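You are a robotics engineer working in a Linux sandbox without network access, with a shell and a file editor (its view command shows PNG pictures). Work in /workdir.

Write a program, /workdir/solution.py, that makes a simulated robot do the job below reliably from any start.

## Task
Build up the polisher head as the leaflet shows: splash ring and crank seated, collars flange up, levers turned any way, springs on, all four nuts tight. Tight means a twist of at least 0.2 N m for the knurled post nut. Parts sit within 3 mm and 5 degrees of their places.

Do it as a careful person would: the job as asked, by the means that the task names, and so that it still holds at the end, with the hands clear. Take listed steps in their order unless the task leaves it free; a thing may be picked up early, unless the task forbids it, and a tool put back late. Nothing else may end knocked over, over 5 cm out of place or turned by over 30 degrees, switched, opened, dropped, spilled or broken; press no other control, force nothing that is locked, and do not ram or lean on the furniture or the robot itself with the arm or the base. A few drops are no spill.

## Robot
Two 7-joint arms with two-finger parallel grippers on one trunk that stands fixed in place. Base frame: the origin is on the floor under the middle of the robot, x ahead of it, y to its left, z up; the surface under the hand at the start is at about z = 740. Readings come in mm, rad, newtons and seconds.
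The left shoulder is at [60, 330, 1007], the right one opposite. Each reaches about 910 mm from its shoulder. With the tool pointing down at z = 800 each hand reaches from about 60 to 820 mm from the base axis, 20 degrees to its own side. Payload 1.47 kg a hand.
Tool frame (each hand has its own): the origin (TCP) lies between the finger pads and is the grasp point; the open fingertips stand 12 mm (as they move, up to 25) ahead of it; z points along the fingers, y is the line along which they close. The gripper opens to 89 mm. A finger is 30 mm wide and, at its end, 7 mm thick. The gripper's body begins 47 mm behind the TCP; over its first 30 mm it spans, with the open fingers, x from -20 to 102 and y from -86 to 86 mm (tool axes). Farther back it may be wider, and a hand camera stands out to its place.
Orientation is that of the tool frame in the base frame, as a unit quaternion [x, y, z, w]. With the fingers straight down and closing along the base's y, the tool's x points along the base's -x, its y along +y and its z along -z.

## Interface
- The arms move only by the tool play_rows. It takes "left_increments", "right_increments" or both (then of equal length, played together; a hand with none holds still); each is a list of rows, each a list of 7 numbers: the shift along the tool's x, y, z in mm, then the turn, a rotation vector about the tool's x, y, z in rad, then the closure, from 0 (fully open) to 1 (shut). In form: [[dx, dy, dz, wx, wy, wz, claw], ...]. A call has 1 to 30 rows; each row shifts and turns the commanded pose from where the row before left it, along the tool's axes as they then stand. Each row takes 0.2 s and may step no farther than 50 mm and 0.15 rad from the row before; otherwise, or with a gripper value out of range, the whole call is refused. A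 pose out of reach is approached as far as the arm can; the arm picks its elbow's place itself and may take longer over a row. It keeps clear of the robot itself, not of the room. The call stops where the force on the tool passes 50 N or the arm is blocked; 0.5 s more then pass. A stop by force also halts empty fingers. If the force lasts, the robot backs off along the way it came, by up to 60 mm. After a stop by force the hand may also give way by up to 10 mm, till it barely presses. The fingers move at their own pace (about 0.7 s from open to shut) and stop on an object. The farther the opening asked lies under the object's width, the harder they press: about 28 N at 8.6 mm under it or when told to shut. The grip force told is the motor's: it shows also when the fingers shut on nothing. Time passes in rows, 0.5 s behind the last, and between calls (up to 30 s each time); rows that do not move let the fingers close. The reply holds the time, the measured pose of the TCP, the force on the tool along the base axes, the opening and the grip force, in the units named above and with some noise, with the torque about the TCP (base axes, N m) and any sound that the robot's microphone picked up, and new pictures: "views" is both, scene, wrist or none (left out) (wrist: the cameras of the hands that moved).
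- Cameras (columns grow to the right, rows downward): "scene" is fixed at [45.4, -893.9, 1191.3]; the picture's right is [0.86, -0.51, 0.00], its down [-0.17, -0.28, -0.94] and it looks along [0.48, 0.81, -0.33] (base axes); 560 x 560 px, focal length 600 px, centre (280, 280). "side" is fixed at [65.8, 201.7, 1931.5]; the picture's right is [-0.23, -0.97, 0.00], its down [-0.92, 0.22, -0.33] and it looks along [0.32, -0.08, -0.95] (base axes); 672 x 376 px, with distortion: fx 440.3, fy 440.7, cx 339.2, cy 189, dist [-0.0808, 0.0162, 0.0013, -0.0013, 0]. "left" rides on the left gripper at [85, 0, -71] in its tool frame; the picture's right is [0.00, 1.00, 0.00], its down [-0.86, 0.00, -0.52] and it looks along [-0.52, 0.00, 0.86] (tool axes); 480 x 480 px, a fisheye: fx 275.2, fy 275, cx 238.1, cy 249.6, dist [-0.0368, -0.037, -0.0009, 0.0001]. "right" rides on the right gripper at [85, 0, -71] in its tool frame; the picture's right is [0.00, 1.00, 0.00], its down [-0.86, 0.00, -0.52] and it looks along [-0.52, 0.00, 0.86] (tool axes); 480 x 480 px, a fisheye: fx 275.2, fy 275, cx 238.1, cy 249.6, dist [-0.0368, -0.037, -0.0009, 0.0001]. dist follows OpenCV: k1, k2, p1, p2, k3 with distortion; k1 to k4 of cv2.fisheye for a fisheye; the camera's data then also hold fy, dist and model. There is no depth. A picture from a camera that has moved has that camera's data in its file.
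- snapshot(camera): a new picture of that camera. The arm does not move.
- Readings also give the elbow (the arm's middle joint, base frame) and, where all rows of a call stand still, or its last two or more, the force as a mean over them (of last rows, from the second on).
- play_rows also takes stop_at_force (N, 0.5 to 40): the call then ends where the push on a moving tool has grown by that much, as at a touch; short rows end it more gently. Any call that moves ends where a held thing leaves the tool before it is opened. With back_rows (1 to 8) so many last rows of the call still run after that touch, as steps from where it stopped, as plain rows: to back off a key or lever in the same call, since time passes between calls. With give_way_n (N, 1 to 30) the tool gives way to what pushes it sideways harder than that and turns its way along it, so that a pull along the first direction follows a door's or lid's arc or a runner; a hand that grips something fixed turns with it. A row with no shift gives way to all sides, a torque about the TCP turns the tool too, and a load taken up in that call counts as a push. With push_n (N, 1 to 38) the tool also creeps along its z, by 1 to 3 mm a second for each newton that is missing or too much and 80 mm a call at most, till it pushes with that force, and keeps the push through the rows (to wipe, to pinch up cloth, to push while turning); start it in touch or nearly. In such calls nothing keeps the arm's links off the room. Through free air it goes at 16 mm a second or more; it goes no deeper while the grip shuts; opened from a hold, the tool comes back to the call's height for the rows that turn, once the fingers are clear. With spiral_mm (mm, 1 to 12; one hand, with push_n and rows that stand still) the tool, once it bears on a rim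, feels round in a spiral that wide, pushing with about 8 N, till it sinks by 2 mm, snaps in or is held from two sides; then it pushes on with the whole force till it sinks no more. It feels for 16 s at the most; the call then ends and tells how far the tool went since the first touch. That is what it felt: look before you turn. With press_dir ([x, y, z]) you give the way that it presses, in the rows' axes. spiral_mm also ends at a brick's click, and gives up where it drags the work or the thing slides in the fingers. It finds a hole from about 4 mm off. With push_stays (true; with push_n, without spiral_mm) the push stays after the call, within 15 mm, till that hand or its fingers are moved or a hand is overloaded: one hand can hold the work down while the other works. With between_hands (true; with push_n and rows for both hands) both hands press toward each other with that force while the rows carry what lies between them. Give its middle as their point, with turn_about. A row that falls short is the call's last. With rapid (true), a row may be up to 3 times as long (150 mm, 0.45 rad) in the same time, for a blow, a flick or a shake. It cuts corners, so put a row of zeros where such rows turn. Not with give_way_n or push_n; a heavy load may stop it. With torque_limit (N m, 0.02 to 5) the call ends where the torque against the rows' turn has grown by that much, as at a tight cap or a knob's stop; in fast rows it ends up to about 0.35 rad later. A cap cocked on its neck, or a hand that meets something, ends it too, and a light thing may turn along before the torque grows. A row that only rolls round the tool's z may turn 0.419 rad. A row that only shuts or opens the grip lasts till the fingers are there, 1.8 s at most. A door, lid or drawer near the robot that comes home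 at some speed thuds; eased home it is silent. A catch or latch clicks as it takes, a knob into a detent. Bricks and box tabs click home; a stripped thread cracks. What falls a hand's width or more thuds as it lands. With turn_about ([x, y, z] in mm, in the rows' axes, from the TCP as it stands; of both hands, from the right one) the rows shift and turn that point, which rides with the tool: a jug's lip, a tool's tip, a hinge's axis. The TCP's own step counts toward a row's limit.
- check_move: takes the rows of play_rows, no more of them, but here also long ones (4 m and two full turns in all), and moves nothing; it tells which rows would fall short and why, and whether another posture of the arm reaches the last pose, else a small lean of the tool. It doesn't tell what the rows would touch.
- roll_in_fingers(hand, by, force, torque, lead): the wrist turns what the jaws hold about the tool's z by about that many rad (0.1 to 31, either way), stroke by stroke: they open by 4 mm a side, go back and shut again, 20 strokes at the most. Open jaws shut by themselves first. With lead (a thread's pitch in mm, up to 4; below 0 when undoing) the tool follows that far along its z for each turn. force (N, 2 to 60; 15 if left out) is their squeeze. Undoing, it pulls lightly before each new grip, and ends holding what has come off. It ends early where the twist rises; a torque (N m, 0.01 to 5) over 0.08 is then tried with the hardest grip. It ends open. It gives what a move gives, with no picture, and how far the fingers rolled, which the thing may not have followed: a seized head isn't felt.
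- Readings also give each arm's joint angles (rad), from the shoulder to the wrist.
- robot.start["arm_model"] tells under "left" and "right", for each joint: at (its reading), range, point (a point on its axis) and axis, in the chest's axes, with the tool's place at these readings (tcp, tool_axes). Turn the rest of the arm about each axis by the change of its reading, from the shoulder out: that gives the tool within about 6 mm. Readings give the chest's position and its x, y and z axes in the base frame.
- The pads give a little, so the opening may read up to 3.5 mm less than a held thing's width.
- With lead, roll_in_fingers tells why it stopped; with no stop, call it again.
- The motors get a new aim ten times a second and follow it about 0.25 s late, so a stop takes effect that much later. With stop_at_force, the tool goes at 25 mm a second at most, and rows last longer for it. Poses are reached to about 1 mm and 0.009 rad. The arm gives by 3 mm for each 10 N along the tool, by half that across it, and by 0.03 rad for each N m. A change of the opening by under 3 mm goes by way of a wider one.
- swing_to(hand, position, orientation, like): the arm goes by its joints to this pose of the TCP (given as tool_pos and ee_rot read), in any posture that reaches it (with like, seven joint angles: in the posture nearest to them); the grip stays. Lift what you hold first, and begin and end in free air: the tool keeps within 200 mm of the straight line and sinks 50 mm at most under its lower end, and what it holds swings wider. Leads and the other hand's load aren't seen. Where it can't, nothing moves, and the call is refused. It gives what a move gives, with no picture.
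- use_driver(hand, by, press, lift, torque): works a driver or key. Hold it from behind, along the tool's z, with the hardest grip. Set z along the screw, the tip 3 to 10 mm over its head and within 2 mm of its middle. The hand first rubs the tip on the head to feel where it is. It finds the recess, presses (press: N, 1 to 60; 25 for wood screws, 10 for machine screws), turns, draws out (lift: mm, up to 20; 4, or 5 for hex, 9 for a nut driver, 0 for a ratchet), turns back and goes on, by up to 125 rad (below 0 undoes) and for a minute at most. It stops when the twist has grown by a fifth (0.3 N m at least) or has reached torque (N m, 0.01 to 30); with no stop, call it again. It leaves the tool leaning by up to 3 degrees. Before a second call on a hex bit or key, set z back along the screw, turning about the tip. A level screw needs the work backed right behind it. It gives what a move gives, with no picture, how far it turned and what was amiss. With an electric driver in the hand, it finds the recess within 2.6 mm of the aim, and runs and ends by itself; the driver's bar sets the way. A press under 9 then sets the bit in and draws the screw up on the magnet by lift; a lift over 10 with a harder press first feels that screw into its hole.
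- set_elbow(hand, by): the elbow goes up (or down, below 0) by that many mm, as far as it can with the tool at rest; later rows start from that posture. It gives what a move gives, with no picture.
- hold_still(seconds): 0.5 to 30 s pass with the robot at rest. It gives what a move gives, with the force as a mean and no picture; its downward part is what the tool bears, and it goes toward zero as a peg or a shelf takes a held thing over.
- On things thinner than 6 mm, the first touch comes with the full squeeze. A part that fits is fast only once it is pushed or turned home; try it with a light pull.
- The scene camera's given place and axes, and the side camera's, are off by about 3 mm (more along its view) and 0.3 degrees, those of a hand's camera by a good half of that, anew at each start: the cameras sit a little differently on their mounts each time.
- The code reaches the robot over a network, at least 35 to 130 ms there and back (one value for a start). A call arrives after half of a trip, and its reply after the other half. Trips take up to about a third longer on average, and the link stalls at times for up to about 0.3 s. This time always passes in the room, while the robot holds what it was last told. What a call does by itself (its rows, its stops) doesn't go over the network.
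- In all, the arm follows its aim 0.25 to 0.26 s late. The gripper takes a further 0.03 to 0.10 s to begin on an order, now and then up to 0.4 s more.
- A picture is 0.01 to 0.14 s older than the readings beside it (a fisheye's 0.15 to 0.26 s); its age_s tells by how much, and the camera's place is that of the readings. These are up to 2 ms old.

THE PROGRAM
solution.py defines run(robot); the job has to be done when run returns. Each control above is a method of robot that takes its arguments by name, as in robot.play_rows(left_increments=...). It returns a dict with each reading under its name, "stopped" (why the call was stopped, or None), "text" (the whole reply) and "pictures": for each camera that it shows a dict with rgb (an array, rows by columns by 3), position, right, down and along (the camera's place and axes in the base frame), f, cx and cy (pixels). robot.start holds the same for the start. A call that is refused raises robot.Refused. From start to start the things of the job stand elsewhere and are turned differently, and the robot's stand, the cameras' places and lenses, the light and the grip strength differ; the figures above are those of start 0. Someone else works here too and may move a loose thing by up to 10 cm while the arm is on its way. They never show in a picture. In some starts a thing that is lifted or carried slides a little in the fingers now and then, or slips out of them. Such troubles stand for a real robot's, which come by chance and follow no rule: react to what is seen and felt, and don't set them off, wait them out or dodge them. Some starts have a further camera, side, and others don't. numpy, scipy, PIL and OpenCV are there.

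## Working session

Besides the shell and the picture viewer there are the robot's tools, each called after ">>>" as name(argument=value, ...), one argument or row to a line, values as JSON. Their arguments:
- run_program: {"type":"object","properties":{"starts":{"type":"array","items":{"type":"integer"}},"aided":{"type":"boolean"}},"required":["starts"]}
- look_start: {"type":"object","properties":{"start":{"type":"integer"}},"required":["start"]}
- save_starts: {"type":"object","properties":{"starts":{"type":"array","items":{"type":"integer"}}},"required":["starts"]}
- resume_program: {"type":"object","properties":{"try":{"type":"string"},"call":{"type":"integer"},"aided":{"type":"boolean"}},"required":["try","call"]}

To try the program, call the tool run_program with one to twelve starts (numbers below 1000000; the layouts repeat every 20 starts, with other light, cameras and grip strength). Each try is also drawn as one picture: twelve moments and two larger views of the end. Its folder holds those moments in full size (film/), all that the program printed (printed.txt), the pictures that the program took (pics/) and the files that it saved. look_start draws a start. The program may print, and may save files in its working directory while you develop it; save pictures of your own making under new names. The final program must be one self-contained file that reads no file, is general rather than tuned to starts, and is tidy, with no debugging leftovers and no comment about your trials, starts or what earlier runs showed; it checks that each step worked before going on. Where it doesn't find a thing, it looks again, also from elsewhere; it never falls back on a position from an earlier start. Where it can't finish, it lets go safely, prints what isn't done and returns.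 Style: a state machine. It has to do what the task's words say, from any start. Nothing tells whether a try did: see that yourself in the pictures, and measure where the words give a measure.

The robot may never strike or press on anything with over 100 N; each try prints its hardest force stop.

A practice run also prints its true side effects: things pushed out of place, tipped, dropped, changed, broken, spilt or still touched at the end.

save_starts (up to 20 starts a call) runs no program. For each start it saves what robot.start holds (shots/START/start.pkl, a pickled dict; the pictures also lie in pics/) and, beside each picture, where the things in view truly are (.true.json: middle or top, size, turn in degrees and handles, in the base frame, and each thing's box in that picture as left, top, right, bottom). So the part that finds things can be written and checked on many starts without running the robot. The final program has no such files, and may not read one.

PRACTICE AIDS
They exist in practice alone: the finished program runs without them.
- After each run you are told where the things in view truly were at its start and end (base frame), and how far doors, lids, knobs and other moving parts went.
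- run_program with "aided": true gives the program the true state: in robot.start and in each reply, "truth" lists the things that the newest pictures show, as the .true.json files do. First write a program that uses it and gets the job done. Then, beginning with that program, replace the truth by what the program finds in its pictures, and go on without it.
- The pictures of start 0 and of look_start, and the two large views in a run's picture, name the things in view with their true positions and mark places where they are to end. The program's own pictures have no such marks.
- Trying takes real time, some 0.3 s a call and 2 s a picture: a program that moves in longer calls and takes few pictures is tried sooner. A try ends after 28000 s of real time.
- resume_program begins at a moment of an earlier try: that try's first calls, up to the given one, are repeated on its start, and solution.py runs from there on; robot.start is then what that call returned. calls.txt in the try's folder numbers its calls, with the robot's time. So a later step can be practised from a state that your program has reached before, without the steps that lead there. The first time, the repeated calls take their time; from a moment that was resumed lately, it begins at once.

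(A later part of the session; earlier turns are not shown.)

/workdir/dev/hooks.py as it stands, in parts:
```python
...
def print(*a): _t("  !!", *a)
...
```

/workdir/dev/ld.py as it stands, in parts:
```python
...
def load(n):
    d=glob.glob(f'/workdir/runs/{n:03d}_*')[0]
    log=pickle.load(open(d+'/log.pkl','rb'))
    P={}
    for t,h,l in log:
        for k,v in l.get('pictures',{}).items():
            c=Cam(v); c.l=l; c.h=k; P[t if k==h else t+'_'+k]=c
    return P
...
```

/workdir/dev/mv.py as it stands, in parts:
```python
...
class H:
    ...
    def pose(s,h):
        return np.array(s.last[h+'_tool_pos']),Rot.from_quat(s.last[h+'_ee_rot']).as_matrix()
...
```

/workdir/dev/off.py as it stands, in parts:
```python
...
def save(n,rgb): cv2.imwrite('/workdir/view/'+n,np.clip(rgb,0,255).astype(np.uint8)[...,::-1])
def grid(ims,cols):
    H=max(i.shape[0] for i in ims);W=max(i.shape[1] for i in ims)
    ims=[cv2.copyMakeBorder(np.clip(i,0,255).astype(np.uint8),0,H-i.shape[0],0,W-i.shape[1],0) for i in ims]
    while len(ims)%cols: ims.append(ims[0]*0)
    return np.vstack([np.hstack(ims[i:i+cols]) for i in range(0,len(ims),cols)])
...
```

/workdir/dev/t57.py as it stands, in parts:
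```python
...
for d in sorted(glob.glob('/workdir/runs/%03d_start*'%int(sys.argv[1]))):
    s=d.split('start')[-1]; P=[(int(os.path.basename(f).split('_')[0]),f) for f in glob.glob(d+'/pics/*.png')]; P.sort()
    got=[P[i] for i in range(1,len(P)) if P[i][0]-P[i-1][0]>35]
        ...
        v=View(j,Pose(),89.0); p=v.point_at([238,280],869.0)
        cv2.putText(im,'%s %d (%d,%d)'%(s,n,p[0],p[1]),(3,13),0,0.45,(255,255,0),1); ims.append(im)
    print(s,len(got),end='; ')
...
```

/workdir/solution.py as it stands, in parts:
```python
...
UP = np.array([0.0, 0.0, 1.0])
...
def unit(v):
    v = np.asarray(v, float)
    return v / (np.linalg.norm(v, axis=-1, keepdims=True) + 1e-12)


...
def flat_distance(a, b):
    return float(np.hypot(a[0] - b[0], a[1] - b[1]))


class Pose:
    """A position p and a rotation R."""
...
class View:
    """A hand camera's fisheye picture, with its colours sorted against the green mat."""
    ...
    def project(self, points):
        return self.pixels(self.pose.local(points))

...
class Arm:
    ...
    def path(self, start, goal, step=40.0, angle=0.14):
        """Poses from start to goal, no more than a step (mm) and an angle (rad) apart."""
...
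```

View /workdir/view/nuts34.png

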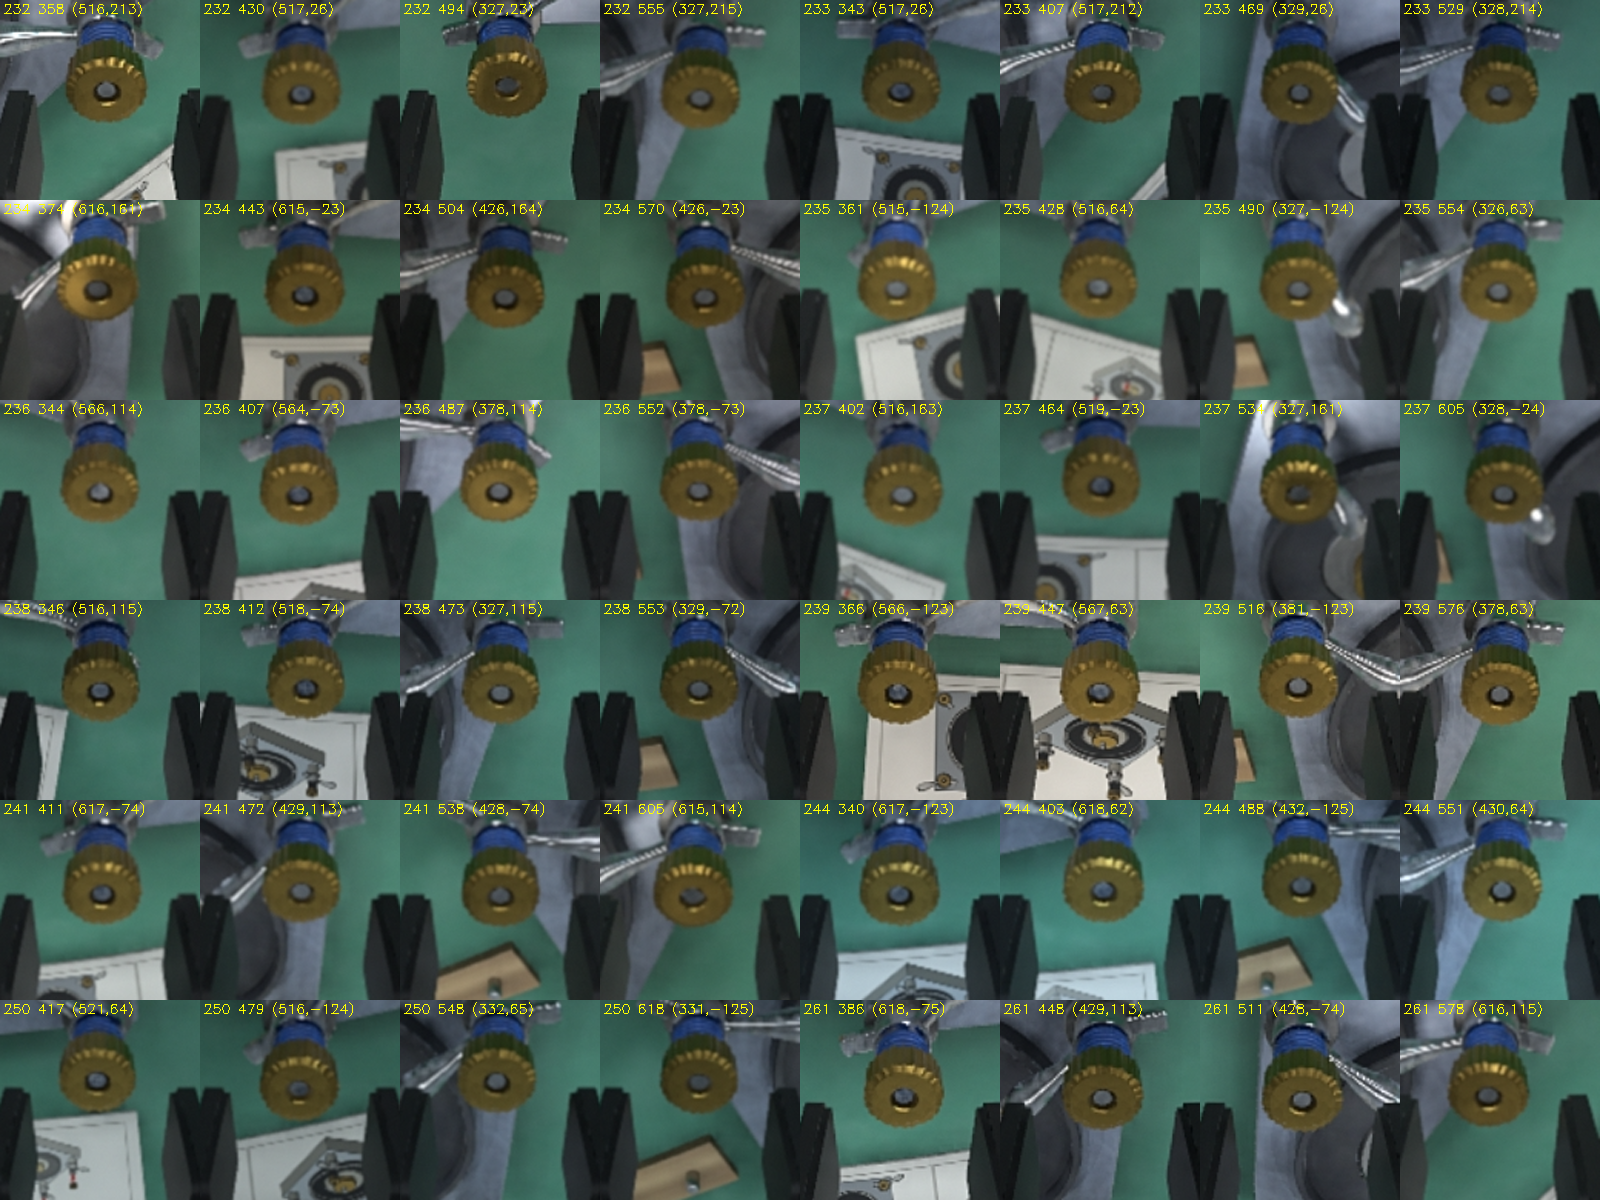

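View /workdir/view/end34.png

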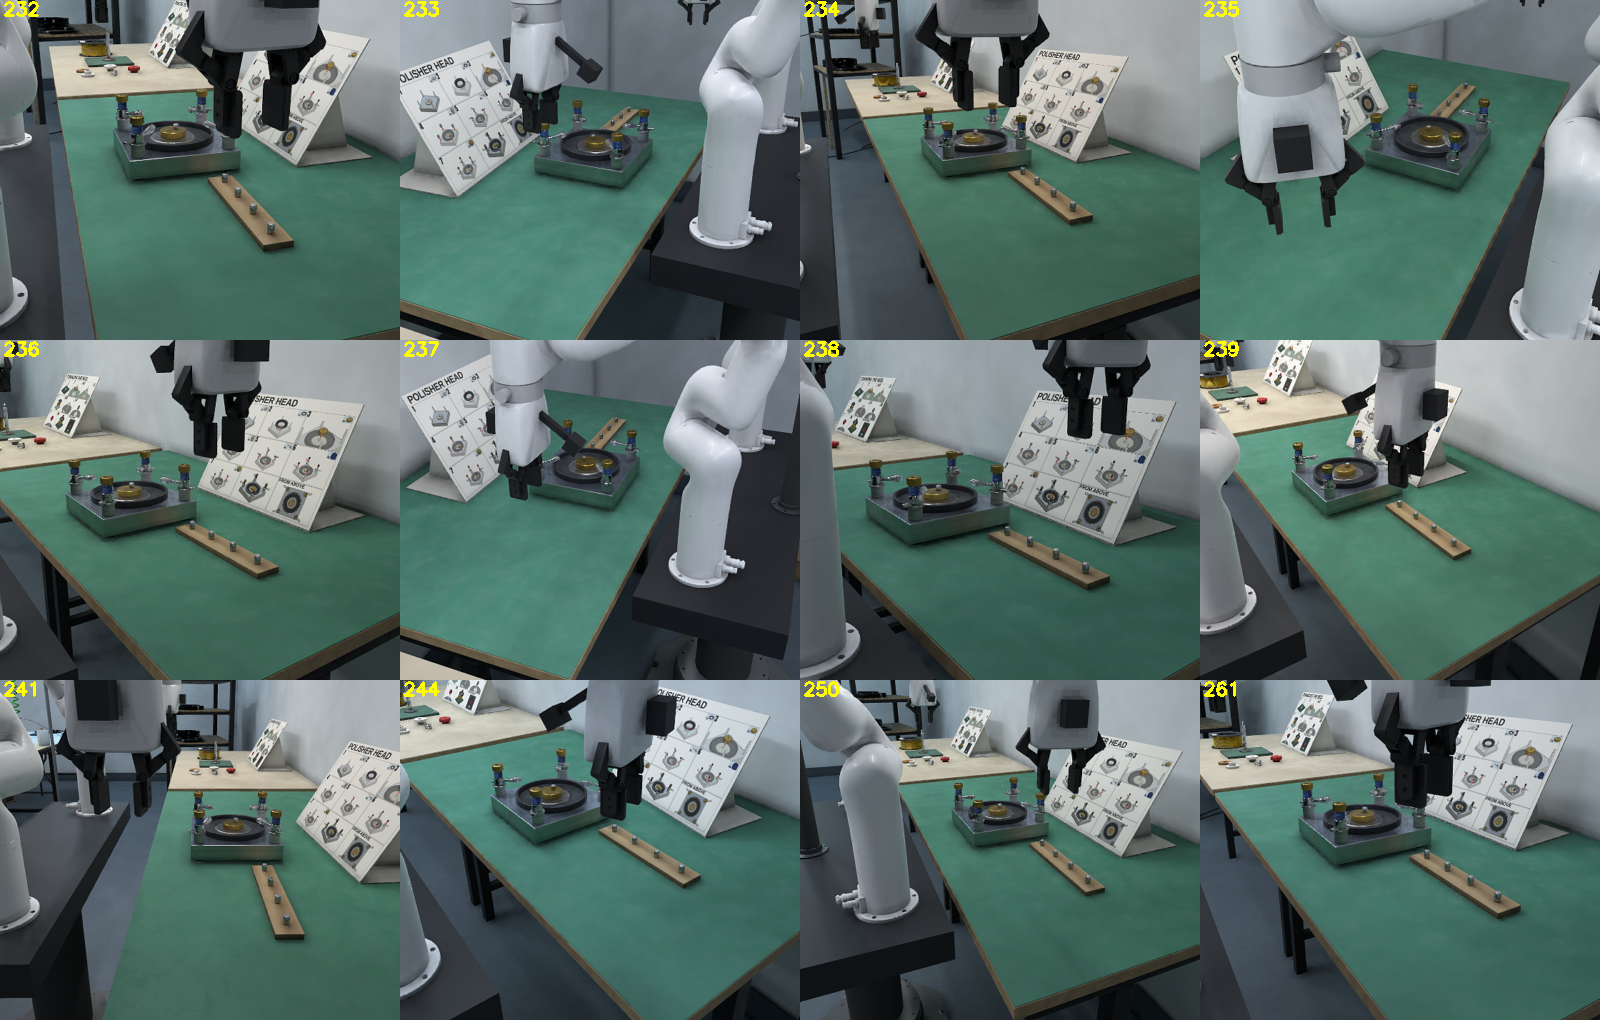

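```bash
cd /workdir/dev; cat > t58.py <<'EOF'
from off import *
import os
ims=[]
for d in sorted(glob.glob('/workdir/runs/034_start*')):
    s=d[-3:]; got=[]
    for n,f in sorted((int(os.path.basename(f).split('_')[0]),f) for f in glob.glob(d+'/pics/*.png')):
        j=json.load(open(f[:-3]+'json'))
        if j.get('model')!='fisheye': continue
        j['rgb']=cv2.imread(f)[...,::-1]; v=View(j,Pose(),89.0)
        x=unit(v.pose.R[:,2]*[1,1,0]); tcp=v.pose.p+85*x-71*UP
        if abs(tcp[2]-906.5)<5 and abs(v.pose.R[2,2]+0.856)<0.02 and n-last<12 and prev_ok(prev,tcp) if got is not None and 'prev' in dir() and False else False: pass
        got.append((n,v,tcp))
    sel=[b for a,b in zip(got,got[1:]) if flat_distance(a[2],b[2])<8 and abs(b[2][2]-906.5)<5 and 914<a[2][2]<930][:4]
    for n,v,t in sel:
        c=np.round(v.project(np.array([*t[:2],806.]))).astype(int)
        im=cv2.resize(v.rgb[c[1]-42:c[1]+42,c[0]-42:c[0]+42],(200,200),interpolation=cv2.INTER_CUBIC)
        cv2.putText(im,'%s %d (%d,%d)'%(s,n,t[0],t[1]),(3,13),0,0.45,(255,255,0),1); ims.append(im)
    print(s,len(sel),end='; ')
save('a.png',grid(ims,8))
EOF
python3 t58.py; cd ..; echo; grep -nE "open\(|pickle|truth|imwrite|np\.load|np\.save|TODO|debug|trial|sleep" solution.py; grep -n "#" solution.py | grep -v -- "-----" | cut -c1-150
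```

```text
232 4; 233 4; 234 4; 235 4; 236 4; 237 2; 238 4; 239 4; 241 4; 244 4; 250 3; 261 4; 
16:# Dimensions of the bench and the fixtures on it.
501:    mirrors: bool          # polished: faces that reflect the bench do not show its colour
504:    skin: tuple            # surface points, normals, areas
507:    bodies: list           # corners of convex pieces that cover it
508:    core: tuple            # bore, radius, bottom and top of the tube that hides the rest from view
509:    rests: list            # (roll, pitch) in which it may lie; the first is the upright one
510:    keyed: bool            # its turn about z shows
511:    seat: float            # height of its top face when assembled
512:    width: float           # between the fingers
513:    depth: float           # how far the fingertips reach below its top face
546:    crank.skin = joined(crank.skin, (points, normals, -3 * areas))   # the steel pin counts against brass
547:    crank.rims = joined(crank.rims, rim(7, -15, -1))                 # the socket underneath
591:KINDS = [RING, CRANK, COLLAR, LEVER, SPRING, NUT]   # in the leaflet's order
598:    seen_from: float = np.inf      # distance of the camera that measured the pose
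599:    inspected: bool = False        # its tilt and height are known from two close views
601:    bad_grips: tuple = ()          # rotations of the tool with which it could not be picked up
618:EDGE_WEIGHT = 5.0      # mm² of matching colour that one mm of sharp edge is worth
846:        self.used_spots = []   # where parts have been set down since the last one went on
900:        clouds = [part.points[::1 if part.kind is RING else 2] for part in parts]   # closer than a finger is thick
916:    # Finding the loose parts.
1012:            if kind is NUT and pose.R[:, 2] @ part.pose.R[:, 2] < -0.5:   # both of its ends look alike
1059:            shown = [0.5 * np.minimum(evidence, 0.3) for evidence in shown]   # shadows are changes too
1143:        self.easy = np.array([440.0, 180.0 * self.side, 0.0])   # a place over which it moves freely
1157:    # Where the arm can go.
1229:    # Moving.
1330:LOOSE_TOP = BENCH + 36           # no loose part reaches higher, wherever it is moved
1331:MIN_ROOM = 1.0                   # between the gripper and anything but the part
1332:HAND_ROOM = 95.0                 # what the gripper's body needs round its axis to turn freely
1333:MAX_LEAN = 56.0                  # of the tool from straight down
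1334:UPTURNED = 135.0                 # a part that is tilted more is turned over between the hands
1335:MAX_CHECKS = 10                  # of moves with the robot, in one search
1336:RING_WALL = 86.3                 # the radius at which the fingers close on the ring's wall
1337:MEETING = (420.0, 0.0, 1000.0)   # where one hand gives a part to the other
1338:CAMERA = (85.0, 0.0, -71.0)      # in the tool's frame
1343:    pose: Pose           # of the tool in the part's frame
1345:    square: bool         # along the part's axis, so that it can be seated
1354:    goal: Pose           # of the part
1355:    seats: bool          # the goal is the part's place on the head, not a spot on the mat
1356:    taker: "Plan" = None      # how the other hand takes the part over at the goal, which is then in mid-air
1368:    # The crank's turn is seen best when its pin lies in line with the camera.
1458:        for tilt in (max(part.pose.tilt - 45, 45), 200):   # first those that bring it nearer to upright
1648:PITCH, TIGHT = 1.25, 0.22        # the posts' thread (mm) and the twist that a nut has to bear (N m)
1649:THREAD_RUN = 7.0                 # how far a nut goes down from where its thread takes
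1650:MIN_RUN, MAX_RUN = 25.0, 70.0    # the turn (rad) within which it has to come home
1658:    start: float         # height of the hand where the thread took
1673:        self.arm = None          # the arm at work; the other one is parked
1675:        self.bare = []           # views of the plate with only the ring and the crank on it
1677:        self.held = None         # the pose of the part in the tool's frame while it is in the fingers
1678:        self.thread = None       # of the nut that is being run down
1680:        self.seatings = self.put_offs = 0      # failed tries to seat the held part and to set it down
1695:    # Getting about.
1751:    # Finding things.
1799:        if self.searches % 2 == 0:   # from afar, a part on the plate's edge seems to lie on the mat
1843:            part.inspected = True   # with nothing to lean on it lies flat
1860:        best = 180 if self.bench.by_leaflet(middle) else arm.swing(arm.pose)   # steel does not show against the paper
1882:    # Picking up.
1922:        # A ring may hang on a post.
2001:    # Putting down.
2111:                # Feeling at the rim does not tell whether the far side is down.
2150:    # When something goes wrong.
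2159:            if not self.holding():   # it has slid down and is caught by a narrower piece
```

View /workdir/view/a.png

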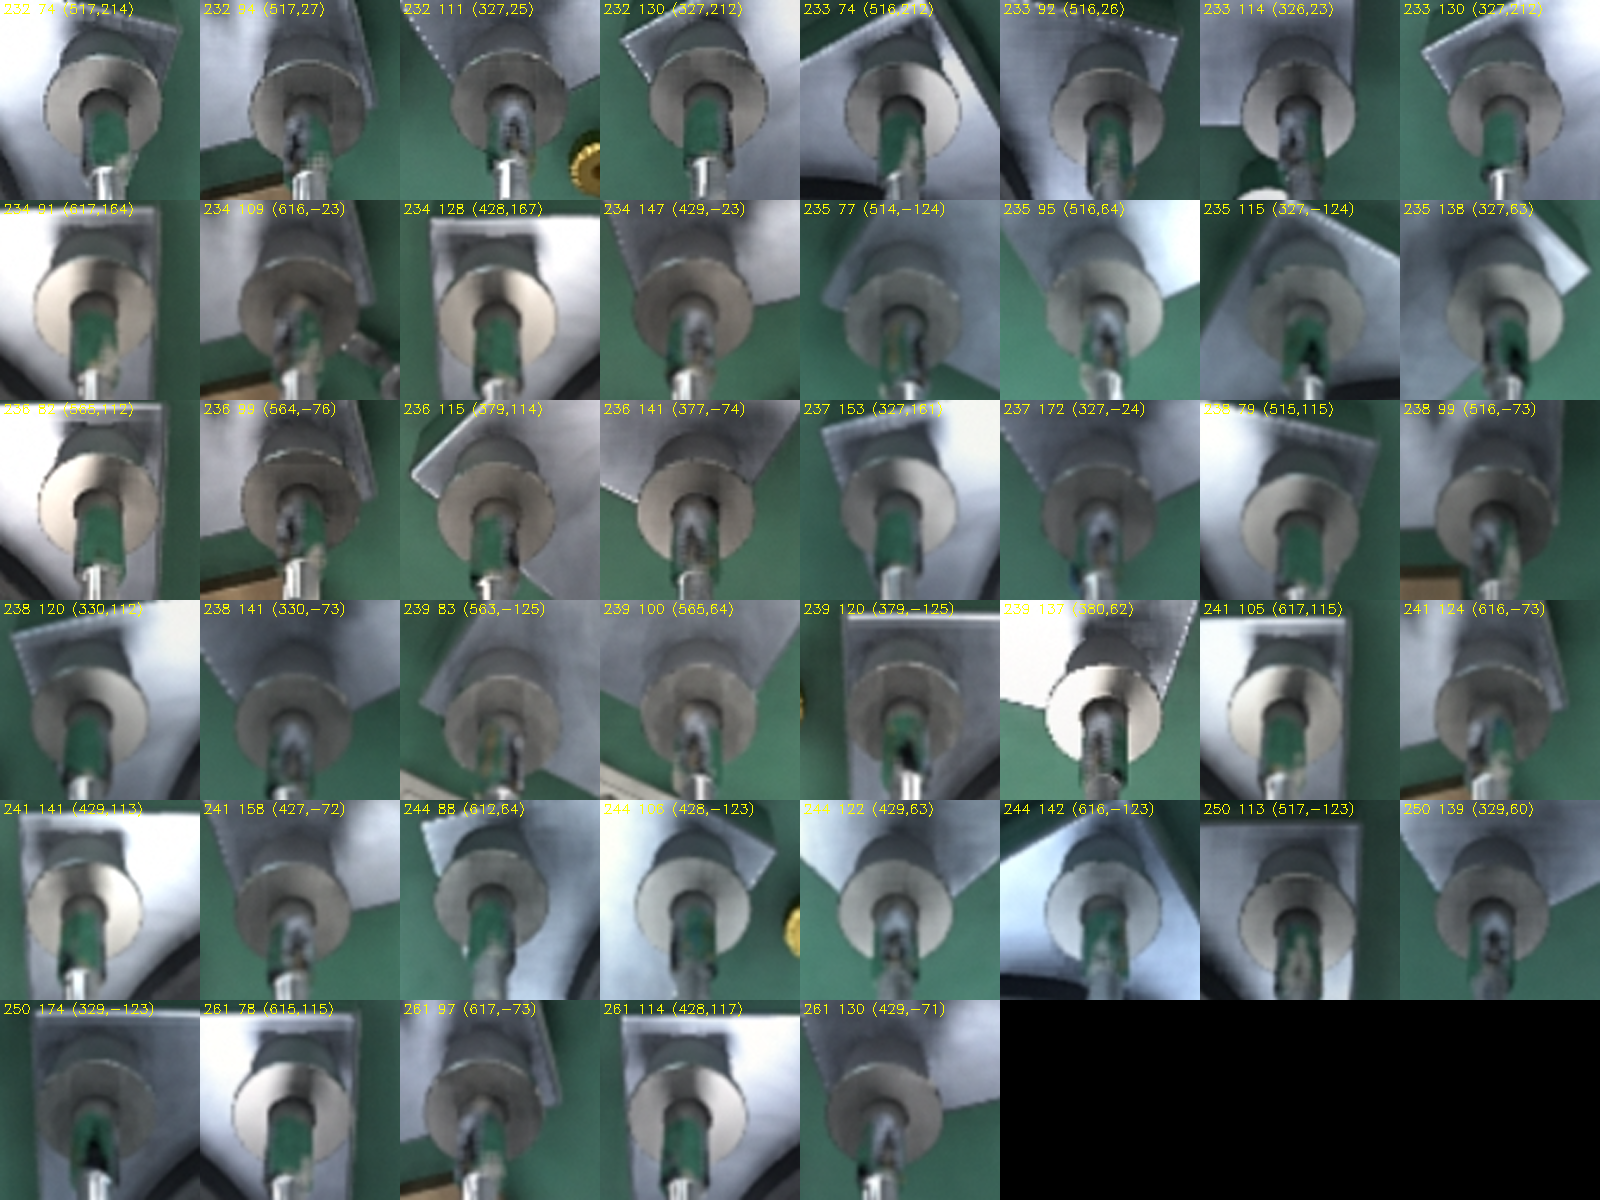

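```bash
cd /workdir/dev; sed -e "s/034_start\*/034_start2[35][07]/" -e "s/flat_distance(a\[2\],b\[2\])<8 and abs(b\[2\]\[2\]-906.5)<5 and 914<a\[2\]\[2\]<930/flat_distance(a[2],b[2])<14 and abs(b[2][2]-906.5)<9 and 8<a[2][2]-b[2][2]<30/" -e "s/grid(ims,8)/grid(ims,4)/" t58.py > t59.py; python3 t59.py; cd ..; cmp solution.py dev/final/sol_034.py && echo final-unchanged
```

```text
237 4; 250 4; final-unchanged
```

View /workdir/view/a.png

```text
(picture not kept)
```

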